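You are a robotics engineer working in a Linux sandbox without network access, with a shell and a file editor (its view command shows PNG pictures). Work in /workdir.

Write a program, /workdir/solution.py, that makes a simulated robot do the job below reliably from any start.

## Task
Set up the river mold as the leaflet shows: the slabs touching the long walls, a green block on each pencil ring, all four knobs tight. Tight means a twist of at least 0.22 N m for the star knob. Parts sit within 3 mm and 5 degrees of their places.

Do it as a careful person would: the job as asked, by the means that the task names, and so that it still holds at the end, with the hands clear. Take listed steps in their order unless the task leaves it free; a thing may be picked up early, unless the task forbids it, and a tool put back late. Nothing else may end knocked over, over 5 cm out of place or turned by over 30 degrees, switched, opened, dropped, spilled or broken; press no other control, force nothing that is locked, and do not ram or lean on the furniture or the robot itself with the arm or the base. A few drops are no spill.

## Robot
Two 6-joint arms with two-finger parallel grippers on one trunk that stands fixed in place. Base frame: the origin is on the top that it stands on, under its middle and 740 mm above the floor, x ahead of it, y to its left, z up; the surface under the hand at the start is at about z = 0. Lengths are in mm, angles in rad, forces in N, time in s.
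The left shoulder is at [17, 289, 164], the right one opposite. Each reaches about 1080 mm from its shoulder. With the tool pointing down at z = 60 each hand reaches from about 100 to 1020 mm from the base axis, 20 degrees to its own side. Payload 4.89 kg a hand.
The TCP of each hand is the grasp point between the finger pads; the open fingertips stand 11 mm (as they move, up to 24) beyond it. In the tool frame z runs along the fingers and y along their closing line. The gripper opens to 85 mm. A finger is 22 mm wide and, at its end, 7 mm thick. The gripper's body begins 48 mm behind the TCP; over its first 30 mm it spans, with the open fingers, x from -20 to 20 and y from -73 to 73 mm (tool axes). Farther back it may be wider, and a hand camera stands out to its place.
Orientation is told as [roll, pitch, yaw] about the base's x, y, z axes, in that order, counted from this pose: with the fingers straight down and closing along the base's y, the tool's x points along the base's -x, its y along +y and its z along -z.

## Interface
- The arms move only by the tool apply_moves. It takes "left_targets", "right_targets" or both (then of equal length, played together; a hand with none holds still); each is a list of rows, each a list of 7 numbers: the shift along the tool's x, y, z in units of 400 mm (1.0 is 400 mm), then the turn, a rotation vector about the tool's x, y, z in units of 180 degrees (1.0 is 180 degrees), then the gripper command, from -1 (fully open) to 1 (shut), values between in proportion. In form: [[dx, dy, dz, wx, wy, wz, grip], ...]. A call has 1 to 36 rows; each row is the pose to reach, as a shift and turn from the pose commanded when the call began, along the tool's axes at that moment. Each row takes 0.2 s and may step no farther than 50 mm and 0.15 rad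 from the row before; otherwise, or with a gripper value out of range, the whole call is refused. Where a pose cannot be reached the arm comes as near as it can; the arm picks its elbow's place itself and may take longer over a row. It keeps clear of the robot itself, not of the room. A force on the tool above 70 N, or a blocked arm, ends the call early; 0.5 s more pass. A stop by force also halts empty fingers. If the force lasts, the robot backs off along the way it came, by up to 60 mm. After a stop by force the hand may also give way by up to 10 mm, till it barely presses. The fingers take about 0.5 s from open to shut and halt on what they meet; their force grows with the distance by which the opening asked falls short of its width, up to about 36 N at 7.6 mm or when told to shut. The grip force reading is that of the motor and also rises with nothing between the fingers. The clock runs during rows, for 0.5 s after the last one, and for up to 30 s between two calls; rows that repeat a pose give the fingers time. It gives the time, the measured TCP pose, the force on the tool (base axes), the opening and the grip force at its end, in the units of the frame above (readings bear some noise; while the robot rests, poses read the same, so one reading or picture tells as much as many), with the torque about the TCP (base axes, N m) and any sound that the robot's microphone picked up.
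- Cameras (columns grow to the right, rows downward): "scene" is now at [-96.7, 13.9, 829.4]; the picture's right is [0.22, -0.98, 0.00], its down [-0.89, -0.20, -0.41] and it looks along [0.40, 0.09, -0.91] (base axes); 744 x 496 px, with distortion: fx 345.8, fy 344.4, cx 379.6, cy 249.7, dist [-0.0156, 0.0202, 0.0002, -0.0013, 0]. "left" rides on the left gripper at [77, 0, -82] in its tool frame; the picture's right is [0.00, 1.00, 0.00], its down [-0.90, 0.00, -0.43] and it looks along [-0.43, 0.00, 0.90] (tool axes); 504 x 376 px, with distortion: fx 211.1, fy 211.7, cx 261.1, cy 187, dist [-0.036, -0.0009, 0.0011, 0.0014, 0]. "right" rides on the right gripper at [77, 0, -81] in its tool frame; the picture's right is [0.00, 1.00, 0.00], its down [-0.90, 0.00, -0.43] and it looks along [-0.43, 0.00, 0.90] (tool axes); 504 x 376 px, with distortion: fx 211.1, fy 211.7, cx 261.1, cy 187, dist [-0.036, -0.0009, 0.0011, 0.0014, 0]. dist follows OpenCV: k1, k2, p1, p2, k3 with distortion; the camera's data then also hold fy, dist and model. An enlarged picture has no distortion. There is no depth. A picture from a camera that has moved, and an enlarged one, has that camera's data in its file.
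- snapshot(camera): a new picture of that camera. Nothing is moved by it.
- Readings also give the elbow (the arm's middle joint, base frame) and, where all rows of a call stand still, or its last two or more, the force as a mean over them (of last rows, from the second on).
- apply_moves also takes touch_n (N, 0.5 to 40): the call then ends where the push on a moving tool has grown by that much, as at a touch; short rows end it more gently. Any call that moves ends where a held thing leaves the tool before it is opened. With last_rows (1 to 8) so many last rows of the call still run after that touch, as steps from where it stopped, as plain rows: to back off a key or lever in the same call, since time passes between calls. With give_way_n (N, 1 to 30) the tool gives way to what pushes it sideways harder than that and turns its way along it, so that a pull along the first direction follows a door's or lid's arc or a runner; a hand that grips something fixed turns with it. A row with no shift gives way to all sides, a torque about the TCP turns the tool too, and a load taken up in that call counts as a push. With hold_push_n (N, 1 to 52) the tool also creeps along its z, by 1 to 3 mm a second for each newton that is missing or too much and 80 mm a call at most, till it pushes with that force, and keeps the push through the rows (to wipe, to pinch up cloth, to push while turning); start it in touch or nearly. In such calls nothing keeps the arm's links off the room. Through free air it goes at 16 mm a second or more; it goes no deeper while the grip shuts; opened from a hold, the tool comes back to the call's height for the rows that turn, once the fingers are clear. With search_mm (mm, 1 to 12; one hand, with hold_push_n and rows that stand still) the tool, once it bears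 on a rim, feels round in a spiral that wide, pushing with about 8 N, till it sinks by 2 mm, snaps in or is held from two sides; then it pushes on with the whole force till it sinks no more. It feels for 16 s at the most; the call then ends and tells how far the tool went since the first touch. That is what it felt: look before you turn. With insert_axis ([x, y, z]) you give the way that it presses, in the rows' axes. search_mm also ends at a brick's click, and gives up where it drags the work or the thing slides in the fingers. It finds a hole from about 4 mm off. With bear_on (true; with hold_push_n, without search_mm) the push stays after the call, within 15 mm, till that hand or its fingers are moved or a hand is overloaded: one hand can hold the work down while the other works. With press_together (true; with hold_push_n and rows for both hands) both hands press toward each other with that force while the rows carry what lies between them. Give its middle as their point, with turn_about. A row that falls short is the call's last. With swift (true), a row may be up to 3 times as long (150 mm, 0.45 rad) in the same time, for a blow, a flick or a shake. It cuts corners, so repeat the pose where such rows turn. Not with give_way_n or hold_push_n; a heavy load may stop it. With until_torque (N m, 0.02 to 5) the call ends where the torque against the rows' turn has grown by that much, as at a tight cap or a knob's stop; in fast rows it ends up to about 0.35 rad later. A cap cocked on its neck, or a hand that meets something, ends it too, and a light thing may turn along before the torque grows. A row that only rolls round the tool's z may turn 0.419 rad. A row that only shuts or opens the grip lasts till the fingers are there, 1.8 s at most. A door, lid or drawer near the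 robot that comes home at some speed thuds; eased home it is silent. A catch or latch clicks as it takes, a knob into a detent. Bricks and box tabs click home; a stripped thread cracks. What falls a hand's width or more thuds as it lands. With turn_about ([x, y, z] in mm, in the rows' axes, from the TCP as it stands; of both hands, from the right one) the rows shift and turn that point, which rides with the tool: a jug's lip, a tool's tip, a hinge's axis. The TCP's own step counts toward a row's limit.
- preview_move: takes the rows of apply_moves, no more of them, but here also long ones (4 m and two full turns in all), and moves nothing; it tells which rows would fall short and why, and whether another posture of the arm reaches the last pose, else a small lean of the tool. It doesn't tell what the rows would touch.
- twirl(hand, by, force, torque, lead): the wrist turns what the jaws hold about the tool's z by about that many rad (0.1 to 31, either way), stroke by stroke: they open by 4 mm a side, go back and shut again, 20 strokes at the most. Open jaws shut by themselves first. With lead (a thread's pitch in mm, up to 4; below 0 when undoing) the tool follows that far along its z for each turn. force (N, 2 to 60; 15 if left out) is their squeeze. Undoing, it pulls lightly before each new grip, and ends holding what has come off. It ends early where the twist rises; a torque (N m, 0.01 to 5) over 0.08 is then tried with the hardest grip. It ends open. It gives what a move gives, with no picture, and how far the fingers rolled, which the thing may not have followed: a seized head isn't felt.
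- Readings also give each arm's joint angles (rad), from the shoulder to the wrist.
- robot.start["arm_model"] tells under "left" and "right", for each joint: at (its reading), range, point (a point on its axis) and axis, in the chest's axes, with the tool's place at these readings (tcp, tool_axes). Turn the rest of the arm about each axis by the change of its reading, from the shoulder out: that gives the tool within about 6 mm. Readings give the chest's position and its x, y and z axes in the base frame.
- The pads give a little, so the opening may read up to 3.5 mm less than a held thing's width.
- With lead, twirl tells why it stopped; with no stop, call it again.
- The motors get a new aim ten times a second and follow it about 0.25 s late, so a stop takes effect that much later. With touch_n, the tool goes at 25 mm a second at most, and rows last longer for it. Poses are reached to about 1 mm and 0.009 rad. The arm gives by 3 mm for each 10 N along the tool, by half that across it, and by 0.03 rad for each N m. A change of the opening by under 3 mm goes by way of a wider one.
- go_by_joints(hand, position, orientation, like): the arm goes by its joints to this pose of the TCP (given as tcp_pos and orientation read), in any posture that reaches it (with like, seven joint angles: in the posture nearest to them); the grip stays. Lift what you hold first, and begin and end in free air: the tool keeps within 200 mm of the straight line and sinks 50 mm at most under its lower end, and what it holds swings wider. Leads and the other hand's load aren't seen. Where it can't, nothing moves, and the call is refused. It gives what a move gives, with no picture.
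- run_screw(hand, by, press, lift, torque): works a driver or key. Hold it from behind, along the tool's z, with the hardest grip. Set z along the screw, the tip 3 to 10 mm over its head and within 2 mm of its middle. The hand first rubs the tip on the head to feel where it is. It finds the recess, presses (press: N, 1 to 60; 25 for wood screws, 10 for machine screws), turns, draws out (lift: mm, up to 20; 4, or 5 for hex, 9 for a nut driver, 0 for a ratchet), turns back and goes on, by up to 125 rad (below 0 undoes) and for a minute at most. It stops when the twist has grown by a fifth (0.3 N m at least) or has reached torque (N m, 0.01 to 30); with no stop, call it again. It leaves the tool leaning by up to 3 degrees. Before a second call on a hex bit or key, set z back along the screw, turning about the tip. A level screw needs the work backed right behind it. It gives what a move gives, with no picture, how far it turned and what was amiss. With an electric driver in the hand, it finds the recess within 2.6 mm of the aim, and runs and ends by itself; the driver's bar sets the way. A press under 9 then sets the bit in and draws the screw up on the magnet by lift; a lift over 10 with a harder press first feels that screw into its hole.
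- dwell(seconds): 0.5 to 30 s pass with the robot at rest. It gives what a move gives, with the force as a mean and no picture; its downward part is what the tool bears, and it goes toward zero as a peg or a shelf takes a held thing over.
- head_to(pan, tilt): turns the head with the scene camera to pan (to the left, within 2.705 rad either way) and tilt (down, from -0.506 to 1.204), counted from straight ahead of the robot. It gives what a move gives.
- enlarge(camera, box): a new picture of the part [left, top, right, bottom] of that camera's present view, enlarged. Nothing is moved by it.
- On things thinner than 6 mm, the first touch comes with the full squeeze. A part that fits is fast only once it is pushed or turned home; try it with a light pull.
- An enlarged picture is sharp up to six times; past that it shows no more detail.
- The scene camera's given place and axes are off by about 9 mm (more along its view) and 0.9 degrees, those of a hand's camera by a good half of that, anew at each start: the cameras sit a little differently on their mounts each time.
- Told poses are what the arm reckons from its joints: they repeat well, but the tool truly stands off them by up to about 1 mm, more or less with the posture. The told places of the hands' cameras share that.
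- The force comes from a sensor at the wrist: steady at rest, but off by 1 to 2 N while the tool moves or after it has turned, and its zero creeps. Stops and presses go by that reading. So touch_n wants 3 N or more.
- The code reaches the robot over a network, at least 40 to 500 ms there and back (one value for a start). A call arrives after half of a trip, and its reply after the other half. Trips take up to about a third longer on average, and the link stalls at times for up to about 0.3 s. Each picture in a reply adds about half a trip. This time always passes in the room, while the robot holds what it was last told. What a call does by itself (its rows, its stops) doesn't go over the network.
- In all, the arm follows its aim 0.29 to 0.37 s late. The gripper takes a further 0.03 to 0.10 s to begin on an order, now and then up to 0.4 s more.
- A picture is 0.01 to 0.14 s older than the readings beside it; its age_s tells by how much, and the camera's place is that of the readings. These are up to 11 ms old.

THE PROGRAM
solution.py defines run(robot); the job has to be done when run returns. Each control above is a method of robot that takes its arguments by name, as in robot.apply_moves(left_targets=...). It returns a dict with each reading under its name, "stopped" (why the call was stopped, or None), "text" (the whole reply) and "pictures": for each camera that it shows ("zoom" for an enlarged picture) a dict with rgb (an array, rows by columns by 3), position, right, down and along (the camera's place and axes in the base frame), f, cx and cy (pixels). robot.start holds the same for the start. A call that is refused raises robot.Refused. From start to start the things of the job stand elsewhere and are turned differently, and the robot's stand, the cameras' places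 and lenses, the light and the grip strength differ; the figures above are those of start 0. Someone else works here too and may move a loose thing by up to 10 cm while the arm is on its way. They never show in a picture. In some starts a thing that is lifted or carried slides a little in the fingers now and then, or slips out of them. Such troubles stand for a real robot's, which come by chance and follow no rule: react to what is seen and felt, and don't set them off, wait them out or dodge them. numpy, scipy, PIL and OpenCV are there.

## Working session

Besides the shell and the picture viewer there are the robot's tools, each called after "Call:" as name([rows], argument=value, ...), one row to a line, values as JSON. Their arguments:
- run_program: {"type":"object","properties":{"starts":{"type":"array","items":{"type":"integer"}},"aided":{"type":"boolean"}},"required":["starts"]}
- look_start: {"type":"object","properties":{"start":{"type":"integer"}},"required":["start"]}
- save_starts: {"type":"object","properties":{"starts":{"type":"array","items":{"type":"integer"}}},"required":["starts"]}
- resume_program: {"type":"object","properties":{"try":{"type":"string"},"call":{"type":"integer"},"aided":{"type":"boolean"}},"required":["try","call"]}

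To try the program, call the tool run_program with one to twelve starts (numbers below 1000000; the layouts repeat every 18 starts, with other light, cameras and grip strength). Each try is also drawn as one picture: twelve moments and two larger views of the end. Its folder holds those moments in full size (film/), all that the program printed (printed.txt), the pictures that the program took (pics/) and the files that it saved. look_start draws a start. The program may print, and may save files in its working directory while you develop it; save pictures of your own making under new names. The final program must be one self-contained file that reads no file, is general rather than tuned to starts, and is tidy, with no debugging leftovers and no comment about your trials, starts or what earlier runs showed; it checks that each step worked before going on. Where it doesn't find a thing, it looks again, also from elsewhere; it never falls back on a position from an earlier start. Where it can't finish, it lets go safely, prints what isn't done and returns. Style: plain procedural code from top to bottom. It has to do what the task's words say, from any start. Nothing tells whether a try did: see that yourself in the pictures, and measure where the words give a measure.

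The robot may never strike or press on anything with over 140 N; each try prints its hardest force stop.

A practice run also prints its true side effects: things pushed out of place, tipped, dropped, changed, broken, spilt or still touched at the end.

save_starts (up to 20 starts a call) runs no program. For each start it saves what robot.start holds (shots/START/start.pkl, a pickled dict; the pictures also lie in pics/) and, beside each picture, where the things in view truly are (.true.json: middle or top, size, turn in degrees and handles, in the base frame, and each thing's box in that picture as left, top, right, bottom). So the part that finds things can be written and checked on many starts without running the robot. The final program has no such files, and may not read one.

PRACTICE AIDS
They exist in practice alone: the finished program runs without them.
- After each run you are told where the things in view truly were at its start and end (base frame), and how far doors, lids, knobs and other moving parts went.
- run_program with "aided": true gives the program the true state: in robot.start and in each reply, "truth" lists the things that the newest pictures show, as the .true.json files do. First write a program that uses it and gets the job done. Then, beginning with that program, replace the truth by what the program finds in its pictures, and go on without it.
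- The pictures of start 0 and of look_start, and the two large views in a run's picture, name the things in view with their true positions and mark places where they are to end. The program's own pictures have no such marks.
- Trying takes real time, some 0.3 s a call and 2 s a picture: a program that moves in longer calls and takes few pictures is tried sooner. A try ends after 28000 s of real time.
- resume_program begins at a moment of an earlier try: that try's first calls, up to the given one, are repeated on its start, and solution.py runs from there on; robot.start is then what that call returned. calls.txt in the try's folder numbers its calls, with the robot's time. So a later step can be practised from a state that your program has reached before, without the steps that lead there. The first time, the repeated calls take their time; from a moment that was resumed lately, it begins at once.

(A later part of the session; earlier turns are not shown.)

```bash
cd /workdir && ./ev 032_start900038 | head -150
```

```text
== /workdir/runs/032_start900038
PICK long wall left [514 468 0 0 -0 4] grip [0 0 47 0 0 0] gap 30 final True
INSERT long wall -0.0
PICK long wall left [424 614 0 0 0 172] grip [0 0 47 0 0 180] gap 30 final True
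INSERT long wall 0.0
PICK short wall right [346 -185 0 0 0 167] grip [0 0 47 0 0 180] gap 22 final True
INSERT short wall -0.2
PICK short wall right [387 -96 0 -0 0 168] grip [0 0 47 0 0 180] gap 22 final True
INSERT ? NameError("name 'height' is not defined")
Setback: the right hand stopped on its way: r8 the held thing left the tool
Setback: no short wall is to be found
EXAMINE knob 1 [182 -93 9 0 0 121]
      2 Setback: no short wall is to be found
EXAMINE short wall 0 [234 674 25]
      2 Setback: no short wall is to be found
EXAMINE short wall 0 [493 671 26]
EXAMINE short wall 0 [268 652 26]
Setback: no short wall is to be found
EXAMINE short wall 0 [-32 165 45]
Setback: no short wall is to be found
EXAMINE short wall 0 [-40 606 43]
Setback: no short wall is to be found
EXAMINE short wall 0 [-47 374 43]
EXAMINE short wall 1 [601 307 22 0 0 178]
Setback: a short wall was hemmed in
EXAMINE short wall 1 [627 290 6 -90 0 -1]
Setback: no short wall is to be found
EXAMINE short wall 1 [-59 274 22 0 0 89]
Setback: a short wall was hemmed in
EXAMINE short wall 0 [-59 274 22]
      4 Setback: no short wall is to be found
Stopped: a short wall can't be put in its place
```

```bash
cd /workdir && wc -l src/*.py && cat src/h_run.py src/g_place.py
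```

```text
  197 src/a_base.py
  314 src/b_motion.py
  322 src/c_vision.py
  236 src/d_scan.py
   40 src/e_begin.py
  319 src/f_pick.py
  180 src/g_place.py
  103 src/h_run.py
 1711 total
# ---------------------------------------------------------------- the job

def rings_to_redo():
    """The rings whose blocks have been moved since they were set. These blocks count as loose again."""
    for block, ring in zip(placed("block"), job.rings[::-1]):
        shot = view(middle_of(block), 150, 0, take=look)
        if shot and off_ring(shot, block) > 2.9:
            job.placed.remove(block)
            job.loose.append(block)
            block.suspect = True
            yield ring


def steps():
    """What goes where on the plate, in the leaflet's order."""
    for yaw in (np.pi, 0):
        yield "long wall", shift(yaw=yaw) @ shift(0, 85, PLATE_TOP)
    for x in (GROOVE_X, -GROOVE_X):
        yield "short wall", shift(x, 0, PLATE_TOP, yaw=np.pi / 2)
    for yaw in (np.pi, 0):
        yield "slab", shift(yaw=yaw) @ shift(0, 43.5 - SLAB_PUSH, PLATE_TOP)
    for ring in chain(job.rings[::-1], rings_to_redo()):
        yield "block", ring
    for x in (70, -70):
        yield "bar", shift(x, 0, WALL_TOP, yaw=np.pi / 2)
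    for x, y in STUDS[::-1]:
        yield "knob", shift(x, y, THREAD_START)


def get_clear(hand):
    """Lifts the hand straight out of the mold, or takes it off the bench by the roomiest way."""
    pose = job.aim[hand]
    if (abs(transform(inv(job.plate), [pose[:3]])[0, :2]) < (165, 110)).all():
        goal = raised(pose, 170 - pose[2])
    else:
        goals = np.array([way(pose, z - pose[2]) for z in (100, 70) for way in (backed_off, raised)])
        goal = goals[np.argmax(np.minimum(clearance(hand, goals, opening(hand), obstacles()), 3))]
    if goal[2] > pose[2] + 12 and not straight(hand, raised(pose, 12), goal, step=5, rest=2, touch_n=30):
        straight(hand, goal, step=5, rest=2, touch_n=30)
    if job.grip[hand] and not holds(hand):
        job.grip[hand] = None


def free_hands():
    """After a setback: takes the hands clear and puts down what they hold."""
    for hand in HANDS:
        get_clear(hand)
    for hand in HANDS:
        if job.grip[hand]:
            put_down(job.grip[hand])


def set_up(kind, target):
    """Gets one part to its place, beginning anew after each setback."""
    job.setbacks, job.misses, count = 0, 0, len(job.placed)
    for _ in range(16):
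        try:
            if job.setbacks:
                free_hands()
            grip = fetch(kind, target)
            if grip.final:
                return install(grip, target)
            if grip.frame[2, 2] < 0.3 and not grip.part.kind.round:
                hand_over(grip)
            put_down(grip)
        except (Trouble, job.robot.Refused) as trouble:
            print(f"Setback: {trouble}")
            job.setbacks, job.upset = job.setbacks + 1, True
            if len(job.placed) > count:
                break
    raise Trouble(f"a {kind.name} can't be put in its place")


def leave(hand):
    """Lets go of a load on whatever is right below it, and parks the hand."""
    if job.grip[hand]:
        straight(hand, raised(job.aim[hand], 20 - job.aim[hand][2]), step=5, touch_n=8)
        let_go(job.grip[hand], frame(job.aim[hand]) @ inv(job.grip[hand].frame), job.loose)
        get_clear(hand)
    park(hand)


def stand_clear():
    works(free_hands)
    for hand in HANDS:
        works(leave, hand)


def run(robot):
    begin(robot)
    done = []
    try:
        get_bearings()
        search([KIT[name] for name in COUNTS])
        for name, target in steps():
            set_up(KIT[name], target)
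            done = list(job.placed)
    except (Trouble, robot.Refused) as trouble:
        print(f"Stopped: {trouble}")
    finally:
        stand_clear()
    to_do = Counter(COUNTS) - Counter(part.kind.name for part in done if part in job.placed)
    print("Not in place: " + ", ".join(to_do.elements()) if to_do else "The mold is set up.")
# ---------------------------------------------------------------- putting parts in their places

def placed(*names):
    return [part for part in job.placed if part.kind.name in names]


def rings_on(slab_frame):
    return [slab_frame @ shift(*ring, KIT["slab"].height) for ring in RINGS]


def slabs_only(shot):
    """The picture without the walls' tops and the blocks, which hide the slabs' edges."""
    tops = [silhouette(shot, transform(wall.frame, at_height(wall.kind.outline, wall.kind.height)), 1)
            for wall in placed("long wall", "short wall")]
    return without(shot, np.any(tops, axis=0) | shadow_of(shot, placed("block") + carried(), 1))


def nearest_ring(shot, place):
    """The pencil ring nearest to a place, as this picture shows it."""
    slab = min(placed("slab"), key=lambda slab: apart(slab.frame, place))
    seen, _ = fit_thing([slabs_only(shot)], slab.kind, slab.frame, (2, 2, 0.2, 0.001, 0.001, 0.005), (4, 2, 1.5))
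    return min(rings_on(seen), key=lambda ring: apart(ring, place))


def off_ring(shot, block):
    """How far from its ring a picture shows a block."""
    block.frame, share = fit_thing([shot], block.kind, block.frame, reaches=(8, 5, 3, 1.5))
    return apart(block.frame, nearest_ring(shot, block.frame)) if share > 0.4 else np.inf


def line_up(hand, pose):
    """Takes the hand to a pose just below it, as exactly as the arm can."""
    for _ in range(3):
        straight(hand, pose, step=5, rest=2, touch_n=8)
        shot = look(hand)
        if norm(difference(pose, job.aim[hand])[[0, 1, 5]] * (1, 1, 80)) < 0.6:
            break
    return shot


def plate_error(shot):
    """How far from where this arm reckons it the picture shows the plate."""
    plate = job.plate_for[shot.camera]
    seen, share = fit_thing([without(shot, shadow_of(shot, job.placed + carried()))], KIT["plate"], plate,
                            (2, 2, 0.5, 0.001, 0.001, 0.002), (4, 2, 1.5))
    return (seen - plate)[:2, 3] * (share > 0.5)


def feel_in(hand, force):
    """Presses the load onto the rim that it bears on and feels round for the way in."""
    down = -(frame(job.aim[hand]) @ TOOL)[2, :3]
    play(hand, [job.aim[hand]] * 8, hold_push_n=force, search_mm=5, insert_axis=down.tolist())
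    job.aim[hand] = measured(hand)


def insert(grip, place):
    """Lowers the load into its place. Tells how far above it the hand came to bear."""
    hand, kind = grip.hand, grip.part.kind
    pose, force = placing_pose(grip, place, obstacles()), 6 if kind.round else 14
    if pose is None:
        raise Trouble(f"no room to put the {kind.name} in")
    travel(hand, raised(pose, kind.depth + 28))
    shot = look(hand)
    if kind.name == "short wall":
        pose[:2] += plate_error(shot)
    if kind.name == "block":  # this picture and the one after the slab's push both count
        pose[:2] += 0.6 * (nearest_ring(shot, place) - place)[:2, 3]
    pose[:2] += (0, 1.4, -1.4)[job.misses % 3] * place[:2, 0]
    check_hold(grip, line_up(hand, raised(pose, kind.depth + 14)), 1 + job.setbacks // 3)
    height = lower(hand, pose, force)
    if height > max(3, kind.depth - 14):
        feel_in(hand, force)
        if job.aim[hand][2] - pose[2] < height - 1.5:
            height = lower(hand, np.r_[job.aim[hand][:2], pose[2:]], force)
    if not -7 < height < (3 if kind.round else 10):
        job.misses += 1
        raise Trouble(f"the {kind.name} doesn't go in")
    return height


def feel_top(hand, part):
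    """Presses on a part's middle with the shut fingers. Tells how much higher than expected its top is."""
    top = transform(part.frame, [(0, 0, part.kind.height + finger_reach(0))])[0]
    pose = np.r_[top, 0, 0, job.aim[hand][5]]
    travel(hand, raised(pose, 18), 0)
    height = lower(hand, pose, 10)
    straight(hand, raised(pose, 50), rest=2)
    return height


def take_back(grip, reason):
    """Grips a part again that doesn't sit right, so that it is taken out and put in anew."""
    pose = pose_of(grip.part.frame @ grip.frame)
    travel(grip.hand, raised(pose, 35), grip.width + 8)
    lower(grip.hand, pose, 8, 0)
    set_gap(grip.hand, 0)
    job.placed.remove(grip.part)
    job.grip[grip.hand] = grip
    raise Trouble(reason)


def push_slab(hand, slab, place):
    """Pushes a slab to its wall with the shut fingers in the river. Tells whether it touches the wall."""
    x, y, turn = grid([0, 6], np.arange(-40, -27), np.arange(-1, 3) * np.pi / 2 + 0.22).T
    poses = pose_of(slab.frame @ shift(x, y, 12 + finger_reach(0), yaw=turn))
    room = clearance(hand, poses, 0, obstacles())
    best = np.argmax(np.minimum(room, 4) - 0.3 * abs(wrap(poses[:, 5] - job.aim[hand][5])))
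    if room[best] < 1:
        return False
    start, ahead = poses[best], np.r_[place[:3, 1], 0, 0, 0]
    travel(hand, raised(start, 25), 0)
    look(hand)
    straight(hand, raised(start, 14), start, step=5, touch_n=8)
    met = job.aim[hand][2] < start[2] + 4 and not straight(hand, start + 42 * ahead, step=3, touch_n=14)
    straight(hand, job.aim[hand] - 5 * met * ahead, raised(job.aim[hand] - 5 * met * ahead, 40), step=10)
    travel(hand, pose_of(frame(raised(job.aim[hand], 80)) @ shift(x=-20)), 85)
    shot = slabs_only(look(hand))
    slab.frame, share = max([fit_thing([shot], slab.kind, place @ shift(y=-short)) for short in (0, 6, 12, 18)],
                            key=lambda fit: fit[1])
    _, y, _, _, _, yaw = pose_of(inv(place) @ slab.frame)
    return met and share > 0.4 and y > -1.2 and abs(yaw) < 0.015


def twist_reached(text):
    """The twist at which a twirl says that it ended."""
    slipped = re.search(r"at about ([0-9.]+) N m", text)
    return TWIST if "torque asked" in text else float(slipped[1]) if slipped else 0.0


def tighten(grip, place):
    """Screws a knob down from the top of its stud. If it doesn't get tight there, it is taken off again."""
    hand, knob = grip.hand, grip.part
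    pose = np.r_[place[:2, 3], THREAD_START + 4 + finger_reach(grip.width), 0, 0, job.aim[hand][5]]
    travel(hand, raised(pose, 35), grip.width + 10)
    line_up(hand, raised(pose, 22))
    lower(hand, pose, 8, 0)
    for _ in range(7):
        job.reply = job.robot.twirl(hand=hand, by=31, force=15, torque=TWIST, lead=PITCH)
        job.aim[hand], job.gap[hand] = measured(hand), opening(hand)
        tight = twist_reached(job.reply["text"]) > 0.8 * TWIST
        if tight:
            break
        if job.aim[hand][2] < pose[2] - 5:
            straight(hand, raised(job.aim[hand], 3), rest=2)
    straight(hand, raised(job.aim[hand], 50), rest=2)
    knob.frame = shift(z=BAR_TOP - knob.frame[2, 3]) @ knob.frame
    if feel_top(hand, knob) < 3 and tight:
        return
    travel(hand, raised(pose, 35), grip.width + 10)
    lower(hand, raised(pose, -4), 8, 0)
    for _ in range(4):
        job.reply = job.robot.twirl(hand=hand, by=-31, force=30, lead=-PITCH)
        job.aim[hand], job.gap[hand] = measured(hand), opening(hand)
        if opening(hand) < grip.width + 3:
            job.placed.remove(knob)
            grip.frame, job.grip[hand], job.gap[hand] = shift(z=4 + finger_reach(grip.width)), grip, 0
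            break
    raise Trouble("a knob doesn't get tight")


def install(grip, target):
    """Puts the load in its place on the plate and checks that it sits as it should."""
    hand, part, name = grip.hand, grip.part, grip.part.kind.name
    place = job.plate_for[hand] @ target
    height = insert(grip, place)
    turn = pose_of(inv(place) @ frame(job.aim[hand]) @ inv(grip.frame))[5]
    let_go(grip, place @ shift(yaw=turn), job.placed)
    straight(hand, raised(job.aim[hand], 10), raised(job.aim[hand], 70), step=15, rest=2)
    if height > 2 and not part.kind.round and feel_top(hand, part) > 2.5:
        take_back(grip, f"the {name} isn't right down")
    if name == "slab":
        if not any(push_slab(hand, part, place @ shift(y=SLAB_PUSH)) for _ in range(3)):
            raise Trouble("the slab doesn't touch its wall")
        job.rings += rings_on(inv(job.plate_for[hand]) @ part.frame)
    if name == "block" and off_ring(look(hand), part) > min(2.1 + 0.2 * job.setbacks, 2.8):
        take_back(grip, "the block isn't on its ring")
    if name == "knob":
        tighten(grip, place)
```

```bash
cd /workdir && cat src/a_base.py src/b_motion.py
```

```text
"""Sets up the river mold: long walls, short walls, slabs, blocks, clamp bars and star knobs.

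Lengths are in mm and angles in rad. A pose is (x, y, z, roll, pitch, yaw). A hand's frame has
z up along the wrist, y along the closing line and the camera towards -x. A part's frame has its
origin in the middle of its underside and x along its length.
"""
import re
from collections import Counter
from itertools import chain, product
from types import SimpleNamespace

import cv2
import numpy as np
from numpy.linalg import inv, norm
from scipy import ndimage
from scipy.interpolate import CubicSpline
from scipy.spatial import KDTree
from scipy.spatial.transform import Rotation

job = SimpleNamespace()  # all that is known about the robot and the bench; filled by begin()


class Trouble(Exception):
    """A step did not work."""


def works(action, *arguments):
    """Tells whether an action went through. A setback is only reported."""
    try:
        action(*arguments)
    except (Trouble, job.robot.Refused) as trouble:
        print(f"Setback: {trouble}")
        return False
    return True


# ---------------------------------------------------------------- geometry

def frame(pose):
    pose = np.asarray(pose, float)
    matrix = np.zeros(pose.shape[:-1] + (4, 4))
    matrix[..., :3, :3] = Rotation.from_euler("xyz", pose[..., 3:]).as_matrix()
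    matrix[..., :3, 3] = pose[..., :3]
    matrix[..., 3, 3] = 1
    return matrix


def pose_of(matrix):
    return np.concatenate([matrix[..., :3, 3], Rotation.from_matrix(matrix[..., :3, :3]).as_euler("xyz")], -1)


def shift(x=0.0, y=0.0, z=0.0, roll=0.0, pitch=0.0, yaw=0.0):
    return frame(np.stack(np.broadcast_arrays(x, y, z, roll, pitch, yaw), -1))


def raised(pose, by):
    return pose + np.array([0, 0, by, 0, 0, 0])


def transform(matrix, points):
    return np.asarray(points, float) @ np.swapaxes(matrix[..., :3, :3], -1, -2) + matrix[..., None, :3, 3]


def apart(first, second):
    return norm(first[:3, 3] - second[:3, 3])


def wrap(angle, period=2 * np.pi):
    return (angle + period / 2) % period - period / 2


def at_height(points, z):
    return np.c_[points, np.full(len(points), float(z))]


def grid(*axes):
    return np.stack(np.meshgrid(*axes, indexing="ij"), -1).reshape(-1, len(axes)).astype(float)


def rectangle(length, width):
    return np.array([(-1, -1), (1, -1), (1, 1), (-1, 1)]) * (length / 2, width / 2)


def circle(radius, centre=(0, 0), corners=56):
    angles = np.arange(corners) * 2 * np.pi / corners
    return np.c_[radius * np.cos(angles), radius * np.sin(angles)] + centre


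def along_outline(outline, count):
    """Evenly spaced points of an anticlockwise outline, and its outward normals there."""
    sides = np.roll(outline, -1, 0) - outline
    lengths = norm(sides, axis=1)
    ends = np.cumsum(lengths)
    way = (np.arange(count) + 0.5) * ends[-1] / count
    k = np.searchsorted(ends, way)
    ahead = sides[k] / lengths[k, None]
    return outline[k] + ahead * (way - ends[k] + lengths[k])[:, None], ahead[:, ::-1] * (1, -1)


# ---------------------------------------------------------------- the kit

PLATE_TOP, WALL_TOP, BAR_TOP, STUD_TOP = 18.0, 62.0, 76.0, 93.5
THREAD_START = 83.0  # the height of a knob that is only set on its stud
PITCH = 1.25
TWIST = 0.35  # N m; well over the 0.22 that counts as tight
SLAB_PUSH = 19.0  # a slab is set down this far from its wall, which leaves room for a finger
STUDS = grid([-70, 70], [-85, 85])
GROOVE_X = 136.0
RINGS = [(-70, 9.5), (70, 9.5)]
LIVE_EDGE = CubicSpline(np.linspace(-128, 128, 21), [
    -13.0, -14.0, -17.2, -21.7, -26.7, -30.4, -31.7, -30.5, -27.3, -23.0, -19.0,
    -16.3, -15.3, -15.3, -15.9, -16.7, -17.7, -19.1, -21.3, -24.3, -27.2])
LOBE = 2 * np.pi / 7
MIXES = {"light": (1, 0, 0), "white": (1, 0, -0.6), "wood": (1, 0, -1), "green": (-0.3, 1, -0.7),
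         "black": (0, 0, -1)}  # the mix of red, green and blue in which each material stands out


def marking(outline, z, count, mix, look, up=1):
    """An edge on a flat face. Outwards the colour mix 'falls', 'rises' or 'changes', or it is a 'line'."""
    points, normals = along_outline(outline, count)
    outward, faces = at_height(normals, 0), np.tile([[(0, 0, up), (0, 0, 0)]], (count, 1, 1))
    return SimpleNamespace(points=at_height(points, z), along=np.cross((0, 0, 1), outward), outward=outward,
                           faces=faces, mix=MIXES[mix], look=look, cores=())


def prism(outline, low, high, count, chamfer=1.0):
    """A prism's edges, each with its points, its directions and the two faces that meet in it."""
    points, normals = along_outline(outline, count)
    side = at_height(normals, 0)
    along, edges = np.cross((0, 0, 1), side), []
    for z, up in ((low, -1), (high, 1)):
        cap = at_height(0 * points, up)
        edges.append((at_height(points, z - up * chamfer), along, side, side + cap))
        edges.append((at_height(points - chamfer * normals, z), along, side + cap, cap))
    side = np.cross(at_height(np.roll(outline, -1, 0) - outline, 0), (0, 0, 1))
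    side /= norm(side, axis=1)[:, None]
    for z in np.arange(low + 3, high - 2, 4):
        edges.append((at_height(outline, z), at_height(0 * outline, 1), side, np.roll(side, 1, 0)))
    return edges


def solid(edges, mix, cores):
    """An edge is part of the silhouette where just one of its two faces is towards the camera and
    the line of sight misses the cores, which are discs (radius, z) inside the body."""
    points, along, first, second = map(np.vstack, zip(*edges))
    return SimpleNamespace(points=points, along=along, outward=first + second, faces=np.stack([first, second], 1),
                           mix=MIXES[mix], look="falls", cores=cores)


def make_kit():
    """The shapes. period is the turn after which one looks the same. It is best gripped across its
    width at x = waist, with the fingertips bite below its top, and it sinks into its place by depth.
    lies are its frames on the bench: upright, on either side and, where that differs, upside down."""
    def kind(name, outline, height, colour, period, markings=(), edges=(), cores=(), waist=0, bite=0, depth=0):
        length = np.ptp(outline[:, 0])
        edges = edges or prism(outline, 0, height, 200 if length > 100 else 70)
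        rim = np.vstack([outline, along_outline(outline, int(length / 4))[0]])
        body = np.vstack([at_height(rim, 0), at_height(rim, height)])
        tip = np.array([0, 1, -1, 2][:4 if name in ("slab", "knob") else 3]) * np.pi / 2
        lies = (shift(roll=tip) if length > 100 else shift(pitch=tip) @ shift(yaw=-tip / 7)) @ shift(z=-height / 2)
        return name, SimpleNamespace(
            name=name, outline=outline, length=length, height=height, colour=colour, period=period,
            edges=[solid(edges, colour, cores), *markings], body=body, middle=shift(z=height / 2),
            lies=shift(z=-transform(lies, body)[..., 2].min(1)) @ lies,
            round=length < 100, waist=waist, bite=bite, depth=depth)

    def holes(x, height, look):
        return [marking(circle(4.5, (side * x, 0)), z, 24, "light", look, up)
                for side in (-1, 1) for z, up in ((1, -1), (height - 1, 1))]

    groove = np.array([(-6.5, -10), (-6.5, -5), (6.5, -5), (6.5, -10)])
    wall = np.vstack([(-150, -10), groove - (GROOVE_X, 0), groove + (GROOVE_X, 0), rectangle(300, 20)[1:]])
    xs = np.linspace(-129, 129, 44)
    slab = np.vstack([np.c_[xs, LIVE_EDGE(xs)], (129, 31.5), (-129, 31.5)])
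    star = circle(17.1 + 1.9 * np.cos(np.arange(42) * np.pi / 3), corners=42) @ [(0, 1), (-1, 0)]
    rings = [marking(circle(16.8, ring), 20, 40, "light", "line") for ring in RINGS]
    brass = [marking(circle(6.2), 19, 40, "wood", "falls")]
    cores = [(9.5, 0), (10, 3.5), (14, 8), (14.5, 11.5), (14.5, 15), (14, 18.5)]
    plate = rectangle(327.5, 218)
    return dict([
        kind("plate", plate, PLATE_TOP, "light", np.pi, edges=prism(plate, PLATE_TOP, PLATE_TOP, 200, 0)),
        kind("long wall", wall, 44, "white", np.pi, holes(70, 44, "rises"), bite=20, depth=76),
        kind("short wall", rectangle(159, 12), 44, "white", np.pi, bite=20, depth=44),
        kind("slab", slab, 20, "wood", 2 * np.pi, rings, prism(slab, 0, 20, 200, 0), waist=28, bite=14, depth=44),
        kind("bar", rectangle(208, 26), 14, "wood", np.pi, holes(85, 14, "changes"), bite=11, depth=32),
        kind("block", circle(15), 24, "green", 0, bite=18, depth=24),
        kind("knob", star, 19, "black", LOBE, brass, prism(star, 7.5, 19, 70) + prism(circle(11), 0, 8, 40), cores,
             bite=15, depth=11)])


KIT = make_kit()
COUNTS = {"long wall": 2, "short wall": 2, "slab": 2, "block": 4, "bar": 2, "knob": 4}  # leaflet's order
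BENCH = (788, 1192)
SHEET = rectangle(297, 420) + (148.5, 0)  # the leaflet, from the middle of its foot
SHEET_PITCH = -1.10


# ---------------------------------------------------------------- the robot's shape and free space

HANDS = ("left", "right")
OTHER = {"left": "right", "right": "left"}
PARK = {"left": np.array([400.0, 480, 300, 0, 0, 0]), "right": np.array([480.0, -320, 300, 0, 0, 0])}
MAST = [((0, 0, 0), (0, 0, 40), 55), ((-90, 0, 88), (52, 0, 88), 34), ((0, 0, 100), (-150, 0, 830), 30),
        ((-110, -40, 850), (-110, 40, 850), 60)]  # capsules: two ends and a radius
SAG = 10.0  # room left under a load, in case it slides in the fingers


def finger_reach(gap):
    """How far the fingertips stand beyond the TCP at this opening."""
    return np.sqrt(57.15 ** 2 - (gap / 2 - 5.5) ** 2) - 33.2


def gripper_boxes(gap):
    """The fingers, the gripper's body and, last, the camera: opposite corners in the hand's frame."""
    tip, half = -finger_reach(gap), gap / 2
    finger = np.array([((-11, half, tip), (11, half + 7, tip + 6)),
                       ((-11, half, tip + 6), (11, half + 13, tip + 41)),
                       ((-14, half, tip + 42), (14, half + 31, tip + 56)),
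                       ((-19, 0.8 * half, tip + 44), (19, half + 14, 52)),
                       ((-10, half + 20, 42), (10, 50 + 0.55 * half, 60)),
                       ((-10, 40, 60), (10, 63 + 0.25 * half, 96))])
    body = [((-16, -30, 50), (16, 30, 78)), ((-36, -38, 85), (56, 38, 125)), ((-104, -15, 78), (-62, 15, 120))]
    return np.vstack([finger, finger * (1, -1, 1), body])


def gripper_points(gap):
    """Points all over the gripper, the closer together the nearer to the fingertips."""
    return np.vstack([grid(*[np.linspace(a, b, int(np.ceil(abs(b - a) / max(7, 8 + low[2] / 12))) + 1)
                             for a, b in zip(low, high)]) for low, high in gripper_boxes(gap)])


def arm_links(hand, poses):
    """The arm's links as capsules from its foot outwards, and whether its joints allow each pose."""
    side, base, hands = (1 if hand == "left" else -1), job.base[hand], frame(poses)
    up = hands[:, :3, 2]
    wrist = hands[:, :3, 3] + 242 * up
    away = norm((wrist - base)[:, :2], axis=1)
    heading = np.arctan2(*(wrist - base).T[1::-1]) + side * np.arcsin(134 / np.maximum(away, 134))
    ahead = np.c_[np.cos(heading), np.sin(heading), 0 * heading]
    inward = side * np.cross(ahead, (0, 0, 1))
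    link = side * np.cross(up, inward)
    bent = norm(link, axis=1)
    link /= np.maximum(bent, 1e-6)[:, None]
    knuckle = wrist - 100 * link
    out, high = ((knuckle - base) * ahead).sum(1), knuckle[:, 2] - base[2]
    span = np.hypot(out, high)
    lean = np.arctan2(out, high) - np.arccos(np.clip((425 ** 2 + span ** 2 - 392 ** 2) / (850 * span), -1, 1))
    elbow = base + 425 * (np.sin(lean)[:, None] * ahead + np.outer(np.cos(lean), (0, 0, 1)))
    twist = np.arccos(np.clip((link * hands[:, :3, 0]).sum(1), -1, 1))
    allowed = ((away > 170) & (wrist[:, 0] > base[0] + 20) & (span > 135) & (span < 800)
               & (twist < 2.95) & (bent > 0.4) & (abs(lean) < 1.5))
    base = base + 0 * wrist
    return [(base * (1, 1, 0), base, 70), (base, base + 150 * inward, 64),
            (base + 138 * inward, elbow + 138 * inward, 54), (elbow + 170 * inward, elbow, 64),
            (elbow + 7 * inward, knuckle - 127 * inward, 42), (knuckle - 140 * inward, knuckle, 44),
            (knuckle - 15 * link, wrist, 44), (wrist + 15 * up, wrist - 110 * up, 42)], allowed


def spheres(capsules, count):
    centres = np.concatenate([np.linspace(np.atleast_2d(a), np.atleast_2d(b), count, axis=1)
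                              for a, b, _ in capsules], axis=1)
    return centres, np.repeat([radius for _, _, radius in capsules], count)


def gap_to_capsules(points, radii, capsules):
    gaps = []
    for a, b, radius in capsules:
        offset, axis = points - np.atleast_2d(a)[:, None], np.atleast_2d(np.subtract(b, a))[:, None]
        part = np.clip((offset * axis).sum(2) / (axis * axis).sum(2), 0, 1)
        gaps.append((norm(offset - part[..., None] * axis, axis=2) - radii).min(1) - radius)
    return np.min(gaps, axis=0)


def gap_to_room(points, radii):
    """A wall stands close behind the bench, and a door with its spring gear close to its right."""
    (near, right), (far, _) = job.bench
    x, y = points[..., 0], points[..., 1]
    gear = np.hypot(np.maximum(abs(x - near - 195) - 95, 0), np.maximum(y - right + 15, 0))
    return (np.min([far - x, y - right + 150, gear], axis=0) - radii).min(1)


def gap_to_edge(points):
    """How far inside the bench's edges all the points are."""
    return np.minimum(points[..., :2] - job.bench[0], job.bench[1] - points[..., :2]).min((-1, -2))


def gap_to_leaflet(points, radii):
    x, y, z = np.moveaxis(transform(inv(job.leaflet), points), -1, 0)
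    front = x * np.sin(SHEET_PITCH) + z * np.cos(SHEET_PITCH)
    return (np.max([front, -x, abs(y) - 210, z - 268], axis=0) - radii).min(1)


def gap_to_surroundings(points):
    """How far the points are from the bench's edges, the leaflet and the robot's feet."""
    feet = [(base * (1, 1, 0), base, 90) for base in job.base.values()] + [((0, 0, 0), (-60, 0, 0), 55)]
    return np.min([gap_to_edge(points), gap_to_leaflet(points, 0), gap_to_capsules(points, 0, feet)], axis=0)


def obstacles(without=None):
    """For each height of things on the bench, a map of the distance to them (1 mm cells)."""
    solids = [transform(job.plate, at_height(circle(4, stud), STUD_TOP)) for stud in STUDS]
    for part in [Part(KIT["plate"], job.plate)] + [part for part in job.loose + job.placed if part is not without]:
        if upright(part):
            solids.append(transform(part.frame, at_height(part.kind.outline, part.kind.height)))
        else:
            points = transform(part.frame, part.kind.body)
            solids.append(at_height(cv2.convexHull(np.float32(points[:, :2]))[:, 0], points[:, 2].max()))
    maps, size = {}, np.int32(job.bench[1] - job.bench[0])[::-1]
    for top in solids:
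        free = maps.setdefault(round(top[:, 2].mean()), np.ones(size, np.uint8))
        cv2.fillPoly(free, [np.int32((top[:, :2] - job.bench[0]) * 16)], 0, shift=4)
    return {top: cv2.distanceTransform(free, cv2.DIST_L2, 5) for top, free in maps.items()}


def gap_to_things(points, maps):
    column, row = np.moveaxis(np.int32(np.clip(points[..., :2] + 0.5, job.bench[0], job.bench[1] - 1.5)
                                       - job.bench[0]), -1, 0)
    return np.min([np.hypot(distance[row, column], np.maximum(points[..., 2] - top, 0)).min(1)
                   for top, distance in maps.items()], axis=0)


def gaps_round(hand, poses, gap, maps, grip, other):
    """The free room round arm, gripper and load at each pose: to the robot itself, with its other
    hand at the pose other, to the room, and to the things on the bench."""
    links, allowed = arm_links(hand, poses)
    rest = MAST + [(a, b, radius + 27) for a, b, radius in arm_links(OTHER[hand], other[None])[0]]
    rest.append((*transform(frame(other), [(0, 0, 40), (-20, 0, 80)]), 100))
    centres, radii = spheres(links[1:], 7)
    wrist = centres[:, 28:]
    gaps = np.min([(gap_to_capsules(centres, radii, rest) - 8, gap_to_capsules(wrist, 44, links[:3]) - 26),
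                   (gap_to_room(centres, radii), gap_to_leaflet(centres, radii) - 10),
                   (gap_to_things(wrist, maps) - 55, wrist[..., 2].min(1) - 75)], axis=1)
    gaps[0, ~allowed] = -100
    for bump in job.bumps[hand]:
        gaps[1] = np.minimum(gaps[1], 0.4 * unlike(poses, bump) - 20)
    k = np.flatnonzero(gaps.min(0) > -30)
    body = gripper_points(gap)
    if grip:
        load = transform(inv(grip.frame), grip.part.kind.body)
        body = np.vstack([body, load, load - (0, 0, SAG)])
    if len(k):
        points = transform(frame(poses[k]), body)
        own = [(a[k], b[k], radius + 17) for a, b, radius in links[:5]]
        gaps[:, k] = np.minimum(gaps[:, k], [
            gap_to_capsules(points[:, ::3], 5, rest + own),
            np.minimum(gap_to_room(points, 0), gap_to_leaflet(points, 4)),
            gap_to_things(points, maps) * (points[..., 2].min(1) > 1.5)])
    return gaps


def clearance(hand, poses, gap, maps, grip=None):
    """The free room at each pose with the other hand parked; 0 or less where it can't be taken."""
    return gaps_round(hand, np.atleast_2d(poses), gap, maps, grip, PARK[OTHER[hand]]).min(0)


# ---------------------------------------------------------------- moving

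TOOL = shift(pitch=np.pi)  # the tool's axes in the hand's frame


def measured(hand):
    return np.r_[job.reply[hand + "_tcp_pos"] - job.bias[hand], job.reply[hand + "_orientation"]]


def opening(hand):
    return job.reply[hand + "_grip_width"]


def holds(hand):
    return opening(hand) > job.grip[hand].width - 5


def difference(start, goal):
    step = np.subtract(goal, start)
    return np.concatenate([step[..., :3], wrap(step[..., 3:])], -1)


def unlike(poses, pose):
    return norm(difference(poses, pose) * (1, 1, 1, 200, 200, 80), axis=1)


def line(corners, step=42.0):
    """Rows from the first pose through the others, each turning the shorter way."""
    path = []
    for start, way in zip(corners, difference(corners[:-1], corners[1:])):
        count = int(np.ceil(max(norm(way[:3]), 300 * abs(way[3:]).sum(), 1) / step))
        path += list(np.linspace(start, start + way, count + 1)[1:])
    return path


def rows_for(hand, path):
    steps = inv(frame(job.aim[hand]) @ TOOL) @ frame(path) @ TOOL
    grip = np.clip(1 - (job.gap[hand] - 0.5) / 42.4, -1, 1)
    turns = Rotation.from_matrix(steps[:, :3, :3]).as_rotvec() / np.pi
    return np.c_[steps[:, :3, 3] / 400, turns, np.full(len(path), grip)].tolist()


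def arrived(hand):
    miss = difference(job.aim[hand], measured(hand))
    return norm(miss[:3]) < 5 and norm(miss[3:]) < 0.06


def play(hand, path, **options):
    """Takes the hand through these poses. Tells whether it got to the last without a stop."""
    while path:
        turned = np.cumsum(abs(difference([job.aim[hand]] + path[:-1], path))[:, 3:].sum(1))
        count = min(36, int((turned < 3.0).sum()))
        now, path = path[:count], path[count:]
        job.reply = job.robot.apply_moves(**{hand + "_targets": rows_for(hand, now)}, **options)
        job.aim[hand], job.stopped = now[-1].copy(), job.reply["stopped"]
        if not job.stopped and not arrived(hand):
            job.reply = job.robot.dwell(seconds=1)
        if job.stopped or not arrived(hand):
            job.aim[hand] = measured(hand)
            return False
    return True


def straight(hand, *goals, step=42.0, rest=0, **options):
    path = line([job.aim[hand], *goals], step)
    return play(hand, path + path[-1:] * rest, **options)


def set_gap(hand, gap):
    job.gap[hand] = gap
    play(hand, [job.aim[hand]] * 3)


def lower(hand, pose, force, beyond=8):
    """Goes down towards the pose until something bears the hand; tells how far above the pose that is."""
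    straight(hand, raised(pose, -beyond), step=5, touch_n=force)
    if job.grip[hand] and not holds(hand):
        raise Trouble(f"the {job.grip[hand].part.kind.name} slipped out of the fingers")
    return job.aim[hand][2] - pose[2]


def find_route(start, goal, free):
    """The corners of a way that is free: a direct or level one, else one grown at random from both ends."""
    way = difference(start, goal)
    if free([start, goal]):
        return [start, goal]
    for turn in (way[5], way[5] - np.copysign(2 * np.pi, way[5])):
        for height in max(start[2], goal[2]) + np.array([0, 30, 70, 130]):
            middle = [start + np.r_[way[:5], turn] / 2] if turn != way[5] else []
            corners = [start] + [raised(pose, height - pose[2]) for pose in [start] + middle + [goal]] + [goal]
            if free(corners):
                return corners
    chance, trees = job.chance, ([[start]], [[goal]])

    def nearest(tree, pose):
        return tree[np.argmin(unlike([path[-1] for path in tree], pose))]

    for k in range(1200):
        wish = chance.uniform((150, -300, 80, 0, -0.6, -np.pi), (550, 450, 320, 0, 0.6, np.pi))
        path = nearest(trees[k % 2], wish)
        via = path[-1] + difference(path[-1], wish) * chance.uniform(0, 0.6, 6) * chance.uniform(0.2, 1)
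        if free([path[-1], via]):
            trees[k % 2].append(path + [via])
            other = nearest(trees[1 - k % 2], via)
            if free([via, other[-1]]):
                rest, corners = (path + [via] + other[::-1])[::1 - 2 * (k % 2)][1:], [start]
                while rest:
                    last = next((i for i in range(len(rest) - 1, 0, -1) if free([corners[-1], rest[i]])), 0)
                    corners, rest = corners + [rest[last]], rest[last + 1:]
                return corners
    return None


def travel(hand, goal, gap=None):
    """Moves through free air to the goal, clear of all that is known, and comes to rest there."""
    grip, maps, other = job.grip[hand], obstacles(), job.aim[OTHER[hand]]
    wide = grip.width if grip else max(job.gap[hand], gap or 0)
    ends = np.array([job.aim[hand], goal])
    at_ends = gaps_round(hand, ends, wide, maps, grip, other)

    def roomy(poses):
        """Near its ends the way need be no wider than they are."""
        needed = (at_ends[:, :, None] - 2 + 0.1 * norm((poses - ends[:, None])[..., :2], axis=2)).min(1)
        needed = np.clip(needed, [[-25], [-25], [0.5]], [[margin], [margin], [8]])
        return (gaps_round(hand, poses, wide, maps, grip, other) > needed).all()

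    def free(corners):
        fine = np.array(line(corners, 14))
        return arm_links(hand, fine)[1].all() and roomy(fine[::-5]) and roomy(fine)

    for margin in (8, 1):
        corners = at_ends[:, 1].min() > -2 and find_route(job.aim[hand], goal, free)
        if corners:
            break
    else:
        raise Trouble(f"no way for the {hand} hand to {np.round(goal[:3])}")
    job.gap[hand] = job.gap[hand] if gap is None else gap
    path = sum((line([a, b]) + [b] for a, b in zip(corners, corners[1:]) if norm(b - a) > 1e-6), []) + [goal] * 2
    if play(hand, path):
        return
    if not job.stopped and norm((goal - job.aim[hand])[:3]) < 15 and straight(hand, goal, step=5, rest=2, touch_n=8):
        return
    reason = job.stopped or "out of reach"
    if not grip or holds(hand):
        way = corners[:1] + line(corners, 14)
        k = np.argmin(unlike(way, job.aim[hand]))
        job.bumps[hand].append(way[min(k + 1, len(way) - 1)])
        straight(hand, way[max(k - 6, 0)], step=15)
    raise Trouble(f"the {hand} hand stopped on its way: {reason}")


def park(hand):
    if norm((job.aim[hand] - PARK[hand])[:3]) > 5:
        travel(hand, PARK[hand])
```

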